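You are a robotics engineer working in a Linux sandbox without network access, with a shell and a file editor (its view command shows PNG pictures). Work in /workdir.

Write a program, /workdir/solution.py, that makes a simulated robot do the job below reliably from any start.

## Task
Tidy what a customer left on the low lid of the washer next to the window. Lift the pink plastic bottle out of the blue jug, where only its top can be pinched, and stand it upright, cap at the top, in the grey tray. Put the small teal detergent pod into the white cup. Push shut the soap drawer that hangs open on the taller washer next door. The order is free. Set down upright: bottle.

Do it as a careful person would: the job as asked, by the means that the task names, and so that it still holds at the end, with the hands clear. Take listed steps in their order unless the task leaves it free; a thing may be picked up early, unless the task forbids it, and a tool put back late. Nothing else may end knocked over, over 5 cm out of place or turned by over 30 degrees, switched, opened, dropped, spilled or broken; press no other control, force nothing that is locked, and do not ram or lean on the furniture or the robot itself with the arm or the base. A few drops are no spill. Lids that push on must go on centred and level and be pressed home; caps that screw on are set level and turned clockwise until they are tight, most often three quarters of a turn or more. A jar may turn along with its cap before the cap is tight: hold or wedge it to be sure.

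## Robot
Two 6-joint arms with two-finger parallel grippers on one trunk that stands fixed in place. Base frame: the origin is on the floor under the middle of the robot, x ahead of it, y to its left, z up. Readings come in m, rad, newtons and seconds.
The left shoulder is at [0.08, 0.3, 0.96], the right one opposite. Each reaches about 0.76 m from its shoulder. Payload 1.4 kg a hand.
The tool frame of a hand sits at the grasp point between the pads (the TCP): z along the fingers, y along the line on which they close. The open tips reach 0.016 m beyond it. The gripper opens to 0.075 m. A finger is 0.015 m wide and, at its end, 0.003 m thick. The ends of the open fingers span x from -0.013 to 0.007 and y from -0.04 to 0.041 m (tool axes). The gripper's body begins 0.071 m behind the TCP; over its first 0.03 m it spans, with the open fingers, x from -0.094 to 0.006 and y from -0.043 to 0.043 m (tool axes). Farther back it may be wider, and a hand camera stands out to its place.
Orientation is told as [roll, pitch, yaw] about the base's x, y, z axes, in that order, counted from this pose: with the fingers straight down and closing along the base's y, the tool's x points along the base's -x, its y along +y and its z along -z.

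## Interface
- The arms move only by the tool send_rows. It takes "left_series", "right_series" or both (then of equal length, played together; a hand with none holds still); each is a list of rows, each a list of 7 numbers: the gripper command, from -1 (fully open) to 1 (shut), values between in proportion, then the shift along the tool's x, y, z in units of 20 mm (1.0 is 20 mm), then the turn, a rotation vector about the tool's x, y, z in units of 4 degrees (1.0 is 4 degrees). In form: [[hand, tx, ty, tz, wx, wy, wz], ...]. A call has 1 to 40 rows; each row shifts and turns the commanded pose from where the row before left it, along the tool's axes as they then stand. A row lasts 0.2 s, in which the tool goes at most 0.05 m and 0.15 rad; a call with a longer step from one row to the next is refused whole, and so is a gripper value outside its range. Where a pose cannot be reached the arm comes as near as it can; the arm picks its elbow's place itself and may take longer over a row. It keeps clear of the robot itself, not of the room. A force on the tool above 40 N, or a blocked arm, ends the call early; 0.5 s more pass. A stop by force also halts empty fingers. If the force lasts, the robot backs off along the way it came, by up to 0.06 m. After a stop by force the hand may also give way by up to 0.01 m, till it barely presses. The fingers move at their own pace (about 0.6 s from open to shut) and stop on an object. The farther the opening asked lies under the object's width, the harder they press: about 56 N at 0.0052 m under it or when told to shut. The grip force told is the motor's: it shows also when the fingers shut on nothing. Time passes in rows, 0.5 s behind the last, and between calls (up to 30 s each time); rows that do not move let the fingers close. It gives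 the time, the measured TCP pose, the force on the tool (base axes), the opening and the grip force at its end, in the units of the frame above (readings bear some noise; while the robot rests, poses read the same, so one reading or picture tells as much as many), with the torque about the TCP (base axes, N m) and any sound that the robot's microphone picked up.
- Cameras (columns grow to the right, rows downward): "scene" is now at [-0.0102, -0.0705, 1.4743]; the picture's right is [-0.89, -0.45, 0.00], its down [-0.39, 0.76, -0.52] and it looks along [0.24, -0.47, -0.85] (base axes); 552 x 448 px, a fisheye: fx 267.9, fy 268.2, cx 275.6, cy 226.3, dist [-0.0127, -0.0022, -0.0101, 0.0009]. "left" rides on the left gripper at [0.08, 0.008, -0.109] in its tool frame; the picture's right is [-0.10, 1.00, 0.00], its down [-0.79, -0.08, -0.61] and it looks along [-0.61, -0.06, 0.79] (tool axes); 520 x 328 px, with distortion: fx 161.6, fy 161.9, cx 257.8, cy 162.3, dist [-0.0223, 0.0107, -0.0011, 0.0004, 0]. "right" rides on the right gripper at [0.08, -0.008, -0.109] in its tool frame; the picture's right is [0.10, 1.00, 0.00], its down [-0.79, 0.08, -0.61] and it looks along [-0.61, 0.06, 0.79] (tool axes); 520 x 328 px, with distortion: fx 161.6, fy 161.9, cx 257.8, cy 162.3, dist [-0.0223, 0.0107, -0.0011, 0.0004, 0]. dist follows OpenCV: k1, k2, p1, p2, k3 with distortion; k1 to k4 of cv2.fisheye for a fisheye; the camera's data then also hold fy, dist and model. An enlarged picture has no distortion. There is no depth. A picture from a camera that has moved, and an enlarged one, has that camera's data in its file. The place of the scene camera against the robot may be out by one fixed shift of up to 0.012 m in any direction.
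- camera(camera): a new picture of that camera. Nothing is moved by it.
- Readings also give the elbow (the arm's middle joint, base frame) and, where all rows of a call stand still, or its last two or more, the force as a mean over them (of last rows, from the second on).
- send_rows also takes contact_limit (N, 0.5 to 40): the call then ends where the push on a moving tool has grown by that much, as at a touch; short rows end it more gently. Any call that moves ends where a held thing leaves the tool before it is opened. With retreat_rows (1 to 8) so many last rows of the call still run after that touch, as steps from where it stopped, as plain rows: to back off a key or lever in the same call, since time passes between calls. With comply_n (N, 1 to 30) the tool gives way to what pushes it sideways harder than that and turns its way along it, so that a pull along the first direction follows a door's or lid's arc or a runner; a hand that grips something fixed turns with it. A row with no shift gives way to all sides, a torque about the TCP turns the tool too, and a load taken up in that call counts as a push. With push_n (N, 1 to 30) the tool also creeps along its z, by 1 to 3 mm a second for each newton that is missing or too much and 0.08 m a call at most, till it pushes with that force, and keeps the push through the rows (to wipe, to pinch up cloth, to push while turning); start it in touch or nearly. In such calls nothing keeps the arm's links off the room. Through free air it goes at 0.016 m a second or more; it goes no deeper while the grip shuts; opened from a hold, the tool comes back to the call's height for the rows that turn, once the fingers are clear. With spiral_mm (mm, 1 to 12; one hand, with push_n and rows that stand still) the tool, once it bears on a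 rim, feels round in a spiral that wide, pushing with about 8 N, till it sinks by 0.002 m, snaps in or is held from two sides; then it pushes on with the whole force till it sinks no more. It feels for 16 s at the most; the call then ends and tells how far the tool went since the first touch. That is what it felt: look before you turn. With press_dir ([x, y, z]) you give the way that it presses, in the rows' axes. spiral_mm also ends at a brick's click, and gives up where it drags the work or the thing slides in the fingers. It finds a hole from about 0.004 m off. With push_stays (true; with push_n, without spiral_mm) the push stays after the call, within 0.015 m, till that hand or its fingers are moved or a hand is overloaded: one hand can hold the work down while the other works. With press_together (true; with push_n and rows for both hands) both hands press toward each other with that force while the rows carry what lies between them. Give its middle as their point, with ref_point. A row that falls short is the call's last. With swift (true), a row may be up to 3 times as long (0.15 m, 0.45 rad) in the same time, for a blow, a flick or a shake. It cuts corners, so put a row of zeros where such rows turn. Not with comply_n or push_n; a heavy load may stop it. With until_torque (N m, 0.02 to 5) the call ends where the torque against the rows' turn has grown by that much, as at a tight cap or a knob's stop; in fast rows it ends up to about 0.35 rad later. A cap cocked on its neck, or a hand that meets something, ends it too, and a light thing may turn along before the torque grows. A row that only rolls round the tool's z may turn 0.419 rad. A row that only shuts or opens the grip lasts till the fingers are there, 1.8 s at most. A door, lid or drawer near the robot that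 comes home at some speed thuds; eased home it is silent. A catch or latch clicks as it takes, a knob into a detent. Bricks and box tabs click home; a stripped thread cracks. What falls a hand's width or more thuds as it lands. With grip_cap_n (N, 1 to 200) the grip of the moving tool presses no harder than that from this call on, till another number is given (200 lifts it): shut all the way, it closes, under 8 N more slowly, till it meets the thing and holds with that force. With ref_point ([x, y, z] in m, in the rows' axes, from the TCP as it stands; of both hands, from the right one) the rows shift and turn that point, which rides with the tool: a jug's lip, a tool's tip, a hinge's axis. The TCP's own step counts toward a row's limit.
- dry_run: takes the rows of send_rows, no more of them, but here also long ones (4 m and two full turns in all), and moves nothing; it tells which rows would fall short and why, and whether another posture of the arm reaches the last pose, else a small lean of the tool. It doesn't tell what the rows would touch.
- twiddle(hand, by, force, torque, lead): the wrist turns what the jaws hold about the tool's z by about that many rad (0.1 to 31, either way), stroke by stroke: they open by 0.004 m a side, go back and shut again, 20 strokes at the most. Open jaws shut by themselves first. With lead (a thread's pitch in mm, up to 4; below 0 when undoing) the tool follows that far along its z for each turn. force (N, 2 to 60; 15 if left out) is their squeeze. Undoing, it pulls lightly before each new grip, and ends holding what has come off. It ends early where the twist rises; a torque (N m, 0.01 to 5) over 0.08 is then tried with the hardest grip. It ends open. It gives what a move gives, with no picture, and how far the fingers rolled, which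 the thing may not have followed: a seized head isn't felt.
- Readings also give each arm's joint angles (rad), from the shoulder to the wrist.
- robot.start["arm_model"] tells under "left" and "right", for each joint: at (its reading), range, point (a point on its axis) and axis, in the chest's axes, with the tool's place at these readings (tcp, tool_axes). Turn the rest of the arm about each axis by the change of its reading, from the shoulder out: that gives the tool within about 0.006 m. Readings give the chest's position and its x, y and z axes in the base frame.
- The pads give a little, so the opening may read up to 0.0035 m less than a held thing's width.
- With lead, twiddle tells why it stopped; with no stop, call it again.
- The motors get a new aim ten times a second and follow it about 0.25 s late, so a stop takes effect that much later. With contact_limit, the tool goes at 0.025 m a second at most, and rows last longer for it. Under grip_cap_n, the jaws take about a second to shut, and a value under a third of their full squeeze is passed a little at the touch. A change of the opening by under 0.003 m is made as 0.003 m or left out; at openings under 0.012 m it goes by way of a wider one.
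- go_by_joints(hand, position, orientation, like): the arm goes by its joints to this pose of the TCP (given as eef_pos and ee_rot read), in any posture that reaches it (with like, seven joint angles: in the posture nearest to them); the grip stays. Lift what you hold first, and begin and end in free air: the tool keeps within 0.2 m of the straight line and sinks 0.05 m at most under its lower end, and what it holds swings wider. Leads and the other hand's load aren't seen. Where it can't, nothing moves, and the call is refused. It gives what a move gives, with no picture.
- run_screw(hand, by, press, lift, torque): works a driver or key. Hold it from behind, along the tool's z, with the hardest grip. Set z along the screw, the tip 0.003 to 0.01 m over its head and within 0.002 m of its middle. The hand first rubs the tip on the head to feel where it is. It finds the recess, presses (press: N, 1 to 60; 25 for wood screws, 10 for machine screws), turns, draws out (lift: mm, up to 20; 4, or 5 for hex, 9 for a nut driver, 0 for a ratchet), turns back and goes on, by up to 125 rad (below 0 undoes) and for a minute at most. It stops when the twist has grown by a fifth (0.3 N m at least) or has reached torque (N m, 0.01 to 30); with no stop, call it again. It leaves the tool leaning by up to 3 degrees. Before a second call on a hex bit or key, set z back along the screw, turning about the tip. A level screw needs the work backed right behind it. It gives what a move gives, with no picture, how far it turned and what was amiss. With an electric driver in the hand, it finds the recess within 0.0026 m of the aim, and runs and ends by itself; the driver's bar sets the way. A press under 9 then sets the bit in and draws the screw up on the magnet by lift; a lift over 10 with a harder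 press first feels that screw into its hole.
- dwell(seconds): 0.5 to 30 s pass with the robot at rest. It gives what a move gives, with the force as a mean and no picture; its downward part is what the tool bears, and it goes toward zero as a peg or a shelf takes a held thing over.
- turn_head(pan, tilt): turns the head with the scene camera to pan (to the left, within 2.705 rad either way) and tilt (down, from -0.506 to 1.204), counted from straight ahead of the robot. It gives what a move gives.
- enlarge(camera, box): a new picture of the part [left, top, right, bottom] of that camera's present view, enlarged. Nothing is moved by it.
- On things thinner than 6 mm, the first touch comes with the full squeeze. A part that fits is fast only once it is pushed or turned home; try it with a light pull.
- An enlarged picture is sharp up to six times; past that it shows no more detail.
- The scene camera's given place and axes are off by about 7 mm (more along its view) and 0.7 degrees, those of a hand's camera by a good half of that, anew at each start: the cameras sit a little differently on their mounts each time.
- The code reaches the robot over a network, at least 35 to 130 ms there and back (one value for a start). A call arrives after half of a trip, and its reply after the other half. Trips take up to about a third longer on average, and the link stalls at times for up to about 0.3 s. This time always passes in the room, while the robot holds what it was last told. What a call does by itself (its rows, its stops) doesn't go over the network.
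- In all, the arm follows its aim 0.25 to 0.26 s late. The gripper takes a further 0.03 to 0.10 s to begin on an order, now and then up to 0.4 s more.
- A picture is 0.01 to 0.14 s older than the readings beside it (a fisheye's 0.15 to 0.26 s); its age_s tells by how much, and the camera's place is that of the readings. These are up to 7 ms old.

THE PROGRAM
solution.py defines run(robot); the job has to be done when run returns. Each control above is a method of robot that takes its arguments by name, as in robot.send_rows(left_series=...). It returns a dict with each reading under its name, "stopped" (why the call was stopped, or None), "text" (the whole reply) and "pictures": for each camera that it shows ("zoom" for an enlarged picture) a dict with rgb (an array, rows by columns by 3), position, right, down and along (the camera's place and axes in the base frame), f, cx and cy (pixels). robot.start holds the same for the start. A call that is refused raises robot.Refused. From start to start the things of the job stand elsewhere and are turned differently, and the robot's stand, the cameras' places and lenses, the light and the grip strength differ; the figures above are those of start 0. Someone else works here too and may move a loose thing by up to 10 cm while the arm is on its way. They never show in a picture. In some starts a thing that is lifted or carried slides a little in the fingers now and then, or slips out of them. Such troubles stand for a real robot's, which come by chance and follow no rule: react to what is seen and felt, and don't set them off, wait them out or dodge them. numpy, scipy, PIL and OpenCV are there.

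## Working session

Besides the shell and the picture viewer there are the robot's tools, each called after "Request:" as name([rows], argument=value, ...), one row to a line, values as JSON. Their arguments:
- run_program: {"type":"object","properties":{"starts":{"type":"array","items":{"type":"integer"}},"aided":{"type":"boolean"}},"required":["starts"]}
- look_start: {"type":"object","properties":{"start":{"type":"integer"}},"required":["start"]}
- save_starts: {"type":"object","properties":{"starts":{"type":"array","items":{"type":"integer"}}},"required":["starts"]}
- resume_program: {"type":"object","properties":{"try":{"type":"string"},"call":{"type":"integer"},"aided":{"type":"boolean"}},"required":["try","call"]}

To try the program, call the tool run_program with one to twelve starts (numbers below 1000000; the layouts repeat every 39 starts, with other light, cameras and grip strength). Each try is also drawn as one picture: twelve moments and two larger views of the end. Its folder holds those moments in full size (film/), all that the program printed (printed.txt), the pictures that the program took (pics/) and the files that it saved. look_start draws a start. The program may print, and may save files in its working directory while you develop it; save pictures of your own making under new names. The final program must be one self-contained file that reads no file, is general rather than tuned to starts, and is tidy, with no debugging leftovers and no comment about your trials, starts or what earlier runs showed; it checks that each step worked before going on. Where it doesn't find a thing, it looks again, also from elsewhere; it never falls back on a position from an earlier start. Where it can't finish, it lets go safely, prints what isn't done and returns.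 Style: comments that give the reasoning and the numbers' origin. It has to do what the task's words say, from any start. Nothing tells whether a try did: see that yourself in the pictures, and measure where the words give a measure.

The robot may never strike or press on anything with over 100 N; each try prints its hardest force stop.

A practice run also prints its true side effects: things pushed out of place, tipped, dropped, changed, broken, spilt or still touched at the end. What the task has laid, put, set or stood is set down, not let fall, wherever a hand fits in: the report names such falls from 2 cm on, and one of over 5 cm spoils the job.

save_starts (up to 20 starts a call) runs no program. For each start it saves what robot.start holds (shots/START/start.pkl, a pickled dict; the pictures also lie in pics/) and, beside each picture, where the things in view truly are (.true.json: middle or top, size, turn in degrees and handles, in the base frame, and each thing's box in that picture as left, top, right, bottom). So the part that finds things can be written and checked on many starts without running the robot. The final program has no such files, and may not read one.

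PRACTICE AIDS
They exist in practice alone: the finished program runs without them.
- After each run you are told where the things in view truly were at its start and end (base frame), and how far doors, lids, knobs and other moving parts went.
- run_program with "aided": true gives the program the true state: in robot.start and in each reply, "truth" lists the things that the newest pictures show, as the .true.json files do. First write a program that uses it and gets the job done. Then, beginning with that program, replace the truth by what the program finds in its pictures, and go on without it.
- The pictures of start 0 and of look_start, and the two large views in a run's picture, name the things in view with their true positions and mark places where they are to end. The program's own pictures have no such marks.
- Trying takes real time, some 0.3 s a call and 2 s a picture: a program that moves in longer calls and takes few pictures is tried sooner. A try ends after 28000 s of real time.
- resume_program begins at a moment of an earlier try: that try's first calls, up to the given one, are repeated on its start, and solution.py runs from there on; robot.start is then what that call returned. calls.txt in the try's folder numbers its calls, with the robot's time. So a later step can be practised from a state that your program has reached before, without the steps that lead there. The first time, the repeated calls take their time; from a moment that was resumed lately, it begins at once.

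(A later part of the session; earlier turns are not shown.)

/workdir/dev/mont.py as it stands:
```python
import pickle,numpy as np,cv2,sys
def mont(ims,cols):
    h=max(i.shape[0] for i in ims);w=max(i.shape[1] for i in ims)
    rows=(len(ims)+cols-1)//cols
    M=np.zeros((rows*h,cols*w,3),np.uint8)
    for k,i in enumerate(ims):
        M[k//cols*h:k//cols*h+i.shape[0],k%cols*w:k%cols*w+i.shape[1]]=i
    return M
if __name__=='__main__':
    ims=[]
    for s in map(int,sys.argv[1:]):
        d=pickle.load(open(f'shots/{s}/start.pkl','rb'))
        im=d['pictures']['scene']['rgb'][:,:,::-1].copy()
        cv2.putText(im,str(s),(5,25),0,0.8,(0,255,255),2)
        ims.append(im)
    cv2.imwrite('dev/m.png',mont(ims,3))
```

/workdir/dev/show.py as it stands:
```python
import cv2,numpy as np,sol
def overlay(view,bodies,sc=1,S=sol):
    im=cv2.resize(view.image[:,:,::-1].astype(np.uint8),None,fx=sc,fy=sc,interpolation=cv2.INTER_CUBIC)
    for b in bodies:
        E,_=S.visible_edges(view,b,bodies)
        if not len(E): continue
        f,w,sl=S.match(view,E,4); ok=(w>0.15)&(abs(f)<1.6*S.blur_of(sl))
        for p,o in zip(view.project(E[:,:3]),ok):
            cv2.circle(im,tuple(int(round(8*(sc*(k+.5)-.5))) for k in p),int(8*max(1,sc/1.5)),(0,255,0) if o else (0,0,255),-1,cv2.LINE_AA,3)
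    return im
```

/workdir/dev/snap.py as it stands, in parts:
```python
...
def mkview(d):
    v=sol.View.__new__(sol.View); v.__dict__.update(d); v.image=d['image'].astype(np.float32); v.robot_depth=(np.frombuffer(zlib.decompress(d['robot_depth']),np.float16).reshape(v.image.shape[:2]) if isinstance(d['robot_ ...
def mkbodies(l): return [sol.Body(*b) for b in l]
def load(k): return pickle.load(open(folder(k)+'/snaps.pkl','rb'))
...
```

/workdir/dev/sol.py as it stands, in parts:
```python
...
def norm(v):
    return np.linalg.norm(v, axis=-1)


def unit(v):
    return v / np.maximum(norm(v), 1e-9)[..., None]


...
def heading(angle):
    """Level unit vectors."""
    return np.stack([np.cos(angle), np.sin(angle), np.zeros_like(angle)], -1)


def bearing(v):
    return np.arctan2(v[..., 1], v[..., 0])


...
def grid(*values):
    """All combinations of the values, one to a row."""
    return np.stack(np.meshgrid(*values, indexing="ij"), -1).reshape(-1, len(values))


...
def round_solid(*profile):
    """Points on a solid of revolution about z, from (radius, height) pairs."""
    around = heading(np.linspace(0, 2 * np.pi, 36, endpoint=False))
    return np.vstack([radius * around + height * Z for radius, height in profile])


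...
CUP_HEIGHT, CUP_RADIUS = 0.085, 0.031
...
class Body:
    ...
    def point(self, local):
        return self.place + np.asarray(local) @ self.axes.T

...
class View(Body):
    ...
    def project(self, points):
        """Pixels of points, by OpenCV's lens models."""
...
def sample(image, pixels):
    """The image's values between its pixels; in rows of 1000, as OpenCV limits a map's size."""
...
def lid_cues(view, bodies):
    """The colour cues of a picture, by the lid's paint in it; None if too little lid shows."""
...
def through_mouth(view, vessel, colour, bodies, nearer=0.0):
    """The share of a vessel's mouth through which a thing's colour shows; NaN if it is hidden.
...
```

View /workdir/dev/m1.png

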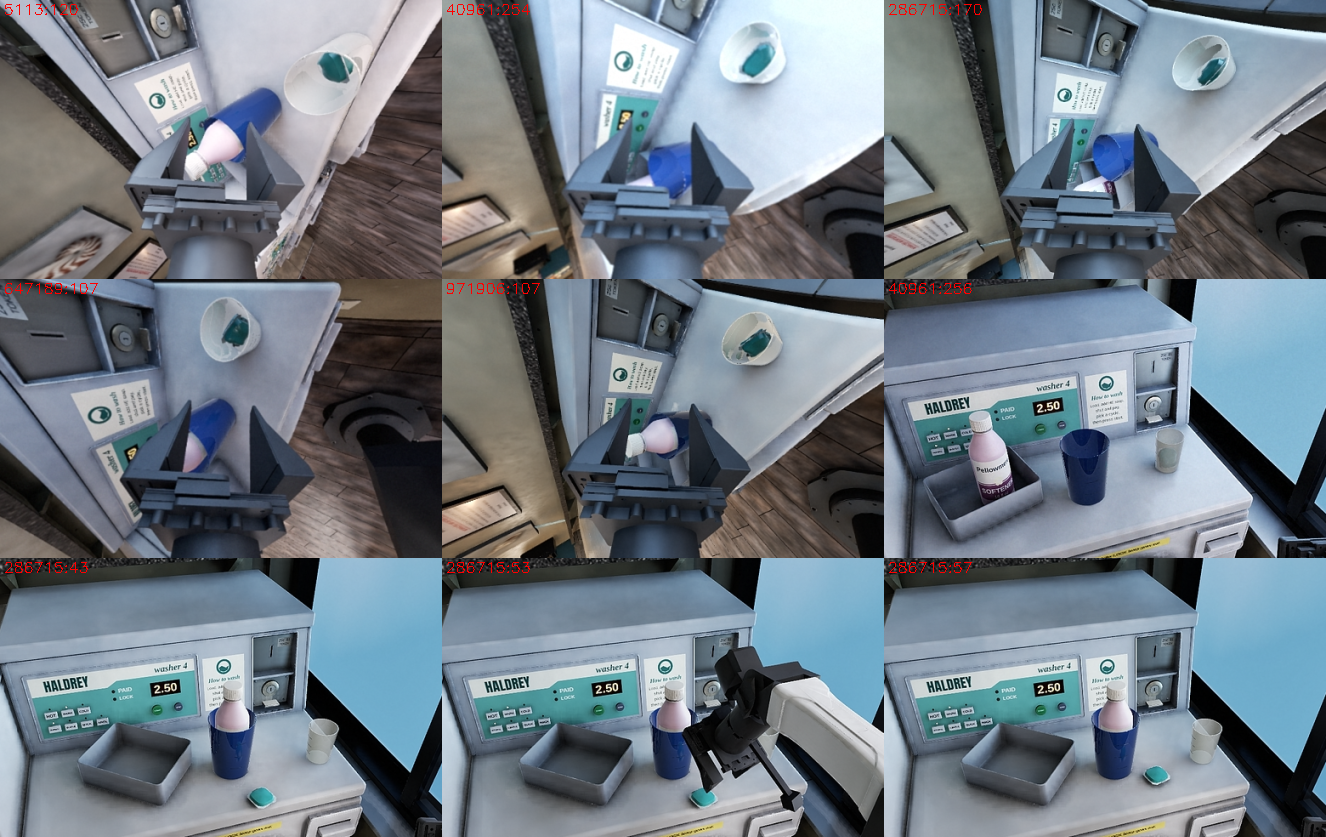

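View /workdir/dev/m.png

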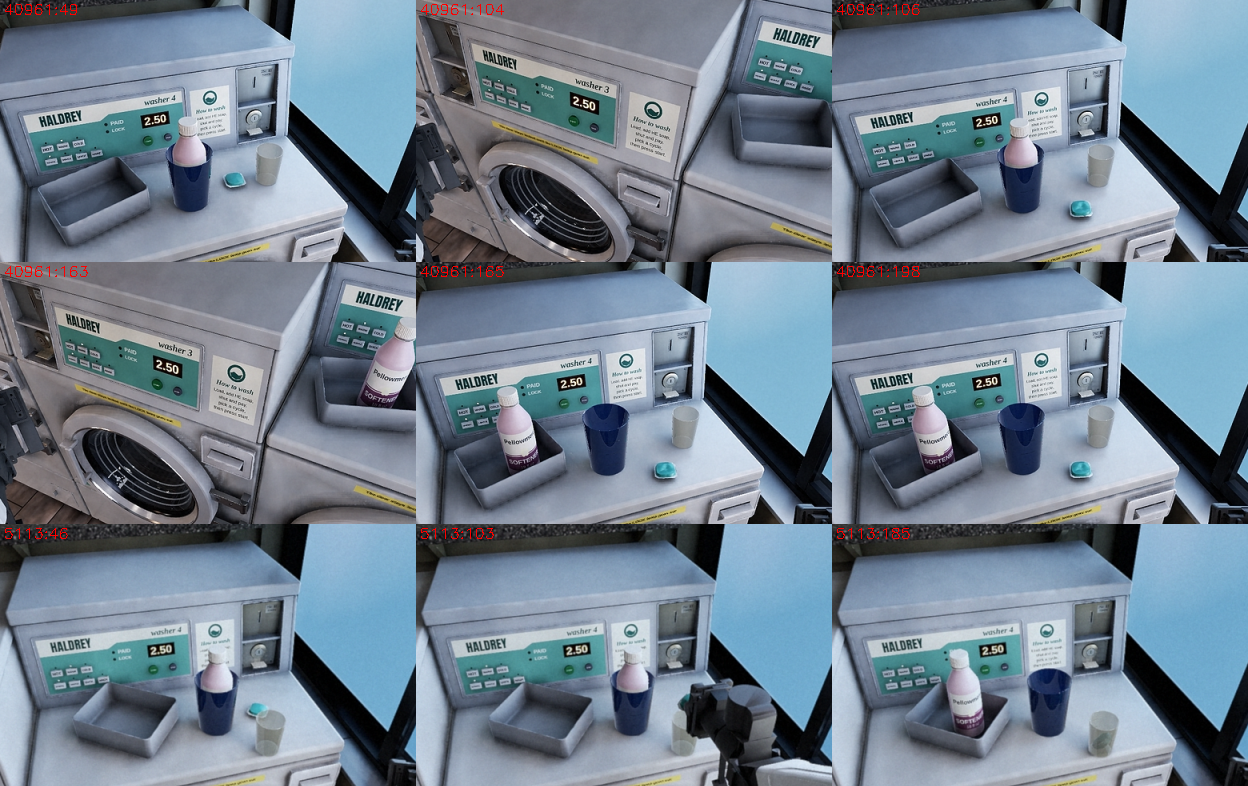

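```bash
cd /workdir/dev; cat > z3.py <<'EOF'
# margin of the pod cue in the cup's mouth where the pod lies behind the cup
import pickle,glob,sys,numpy as np,sol,cv2
from sol import *
from snap import mkview,mkbodies
cc=sol.colour_cues
def cues(image,grey):
    c=cc(image,grey); r=np.log((cv2.GaussianBlur(image,None,1)+8)/(grey+8)).astype(np.float32); c['raw']=r[...,1]-r[...,0]; return c
sol.colour_cues=cues
def one(d):
    o=[]
    for i,s in enumerate(pickle.load(open(d,'rb'))):
        if s['tag'] in('head','left','right') and s['F'] and 'cup' in s['T'] and not s['held']:
            B=mkbodies(s['bodies']); c=[b for b in B if b.name=='cup']; F=s['F']
            if not c: continue
            c=c[0]; e=s['view']['place']+s['view']['axes']@s['view']['mount_place']; m=c.point(CUP_HEIGHT*Z)
            if 'pod' in s['T']:
                t=F[0].T@(np.array(s['T']['pod']['centre'])-F[1]); off=norm(np.cross(t-m,unit(m-e)))
                if np.hypot(*(t-c.place)[:2])<.035 or off>0.05: continue
            else: off=np.nan
            v=mkview(s['view']); B=[b for b in B if b.name!='pod']; q=lid_cues(v,B)
            disc=round_solid(*grid(0.7*np.sqrt(np.linspace(0.1,1,5)),[0]))+0.3*heading(bearing(v.eye-c.place))
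            if q is None: continue
            o.append((d[8:-10]+':%d'%i,s['tag'],1e3*off,sample(q['raw'],v.project(m+CUP_RADIUS*disc)).max(),through_mouth(v,c,'pod',B,0.3)))
    return o
if __name__=='__main__':
    from multiprocessing import Pool
    D=[d for d in sorted(glob.glob('../runs/*/snaps.pkl')) if d[8:11]>='016']
    R=[r for r in sum(Pool(2).map(one,D,1),[]) if r[4]==r[4]]; print(len(R),len({r[0].split(':')[0] for r in R}))
    seen=set()
    for r in sorted(R,key=lambda r:-r[3]):
        k=r[0].split(':')[0]
        if k not in seen and len(seen)<8: seen.add(k); print('%s %s off %.0f raw %.3f share %.4f'%r)
EOF
OMP_NUM_THREADS=1 python -W ignore z3.py
python - <<'EOF'
import cv2,glob,numpy as np
def g(k,i): return cv2.imread(glob.glob(f'/workdir/runs/{k}/pics/{i:03d}_*.png')[0])
a=[cv2.resize(g('028_start40961',i)[255:355,235:355],(420,350),interpolation=cv2.INTER_CUBIC) for i in(163,196)]
b=cv2.resize(g('028_start286715',54),(555,350))
cv2.imwrite('/workdir/dev/m.png',np.hstack(a+[b]))
EOF
```

```text
79 15
020_start130:6 left off 40 raw 0.330 share 0.1810
018_start88:6 left off 42 raw 0.271 share 0.1108
021_start169:6 left off 36 raw 0.223 share 0.0049
018_start91:6 left off 39 raw 0.205 share 0.0014
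021_start141:9 left off 32 raw 0.186 share 0.0000
025_start403:6 left off 39 raw 0.186 share 0.0000
018_start102:5 left off 34 raw 0.147 share 0.0000
026_start414:5 left off 34 raw 0.132 share 0.0000
```

View /workdir/dev/m.png

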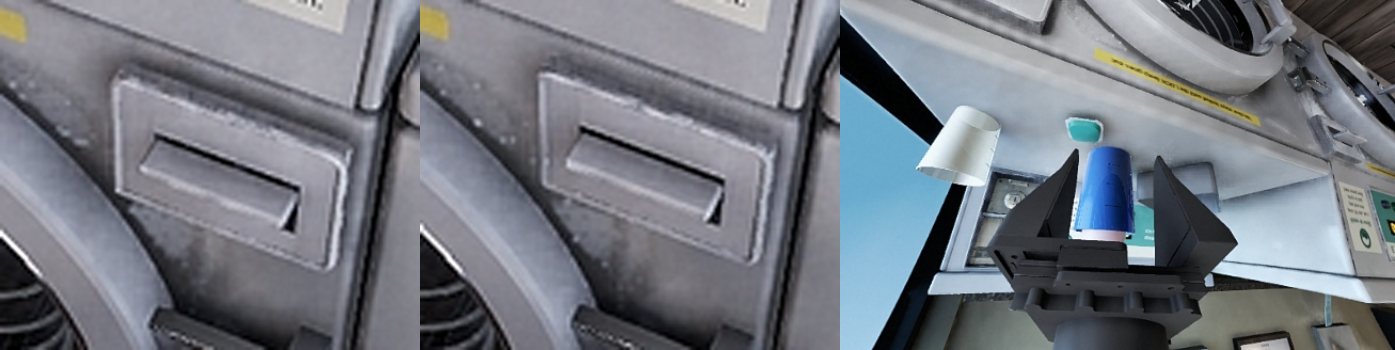

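```bash
cd /workdir/dev; sed -i "s/            if 'pod' in s\['T'\]:/            if unit(e-m)[2]<0.45: continue\n            if 'pod' in s['T']:/" z3.py; OMP_NUM_THREADS=1 python -W ignore z3.py
```

```text
45 5
016_start30:3 head off 25 raw 0.076 share 0.0000
017_start53:19 head off 35 raw 0.057 share 0.0000
025_start404:3 head off 41 raw 0.048 share 0.0000
017_start43:14 head off 27 raw 0.044 share 0.0000
027_start420:3 head off 22 raw -0.019 share 0.0000
```

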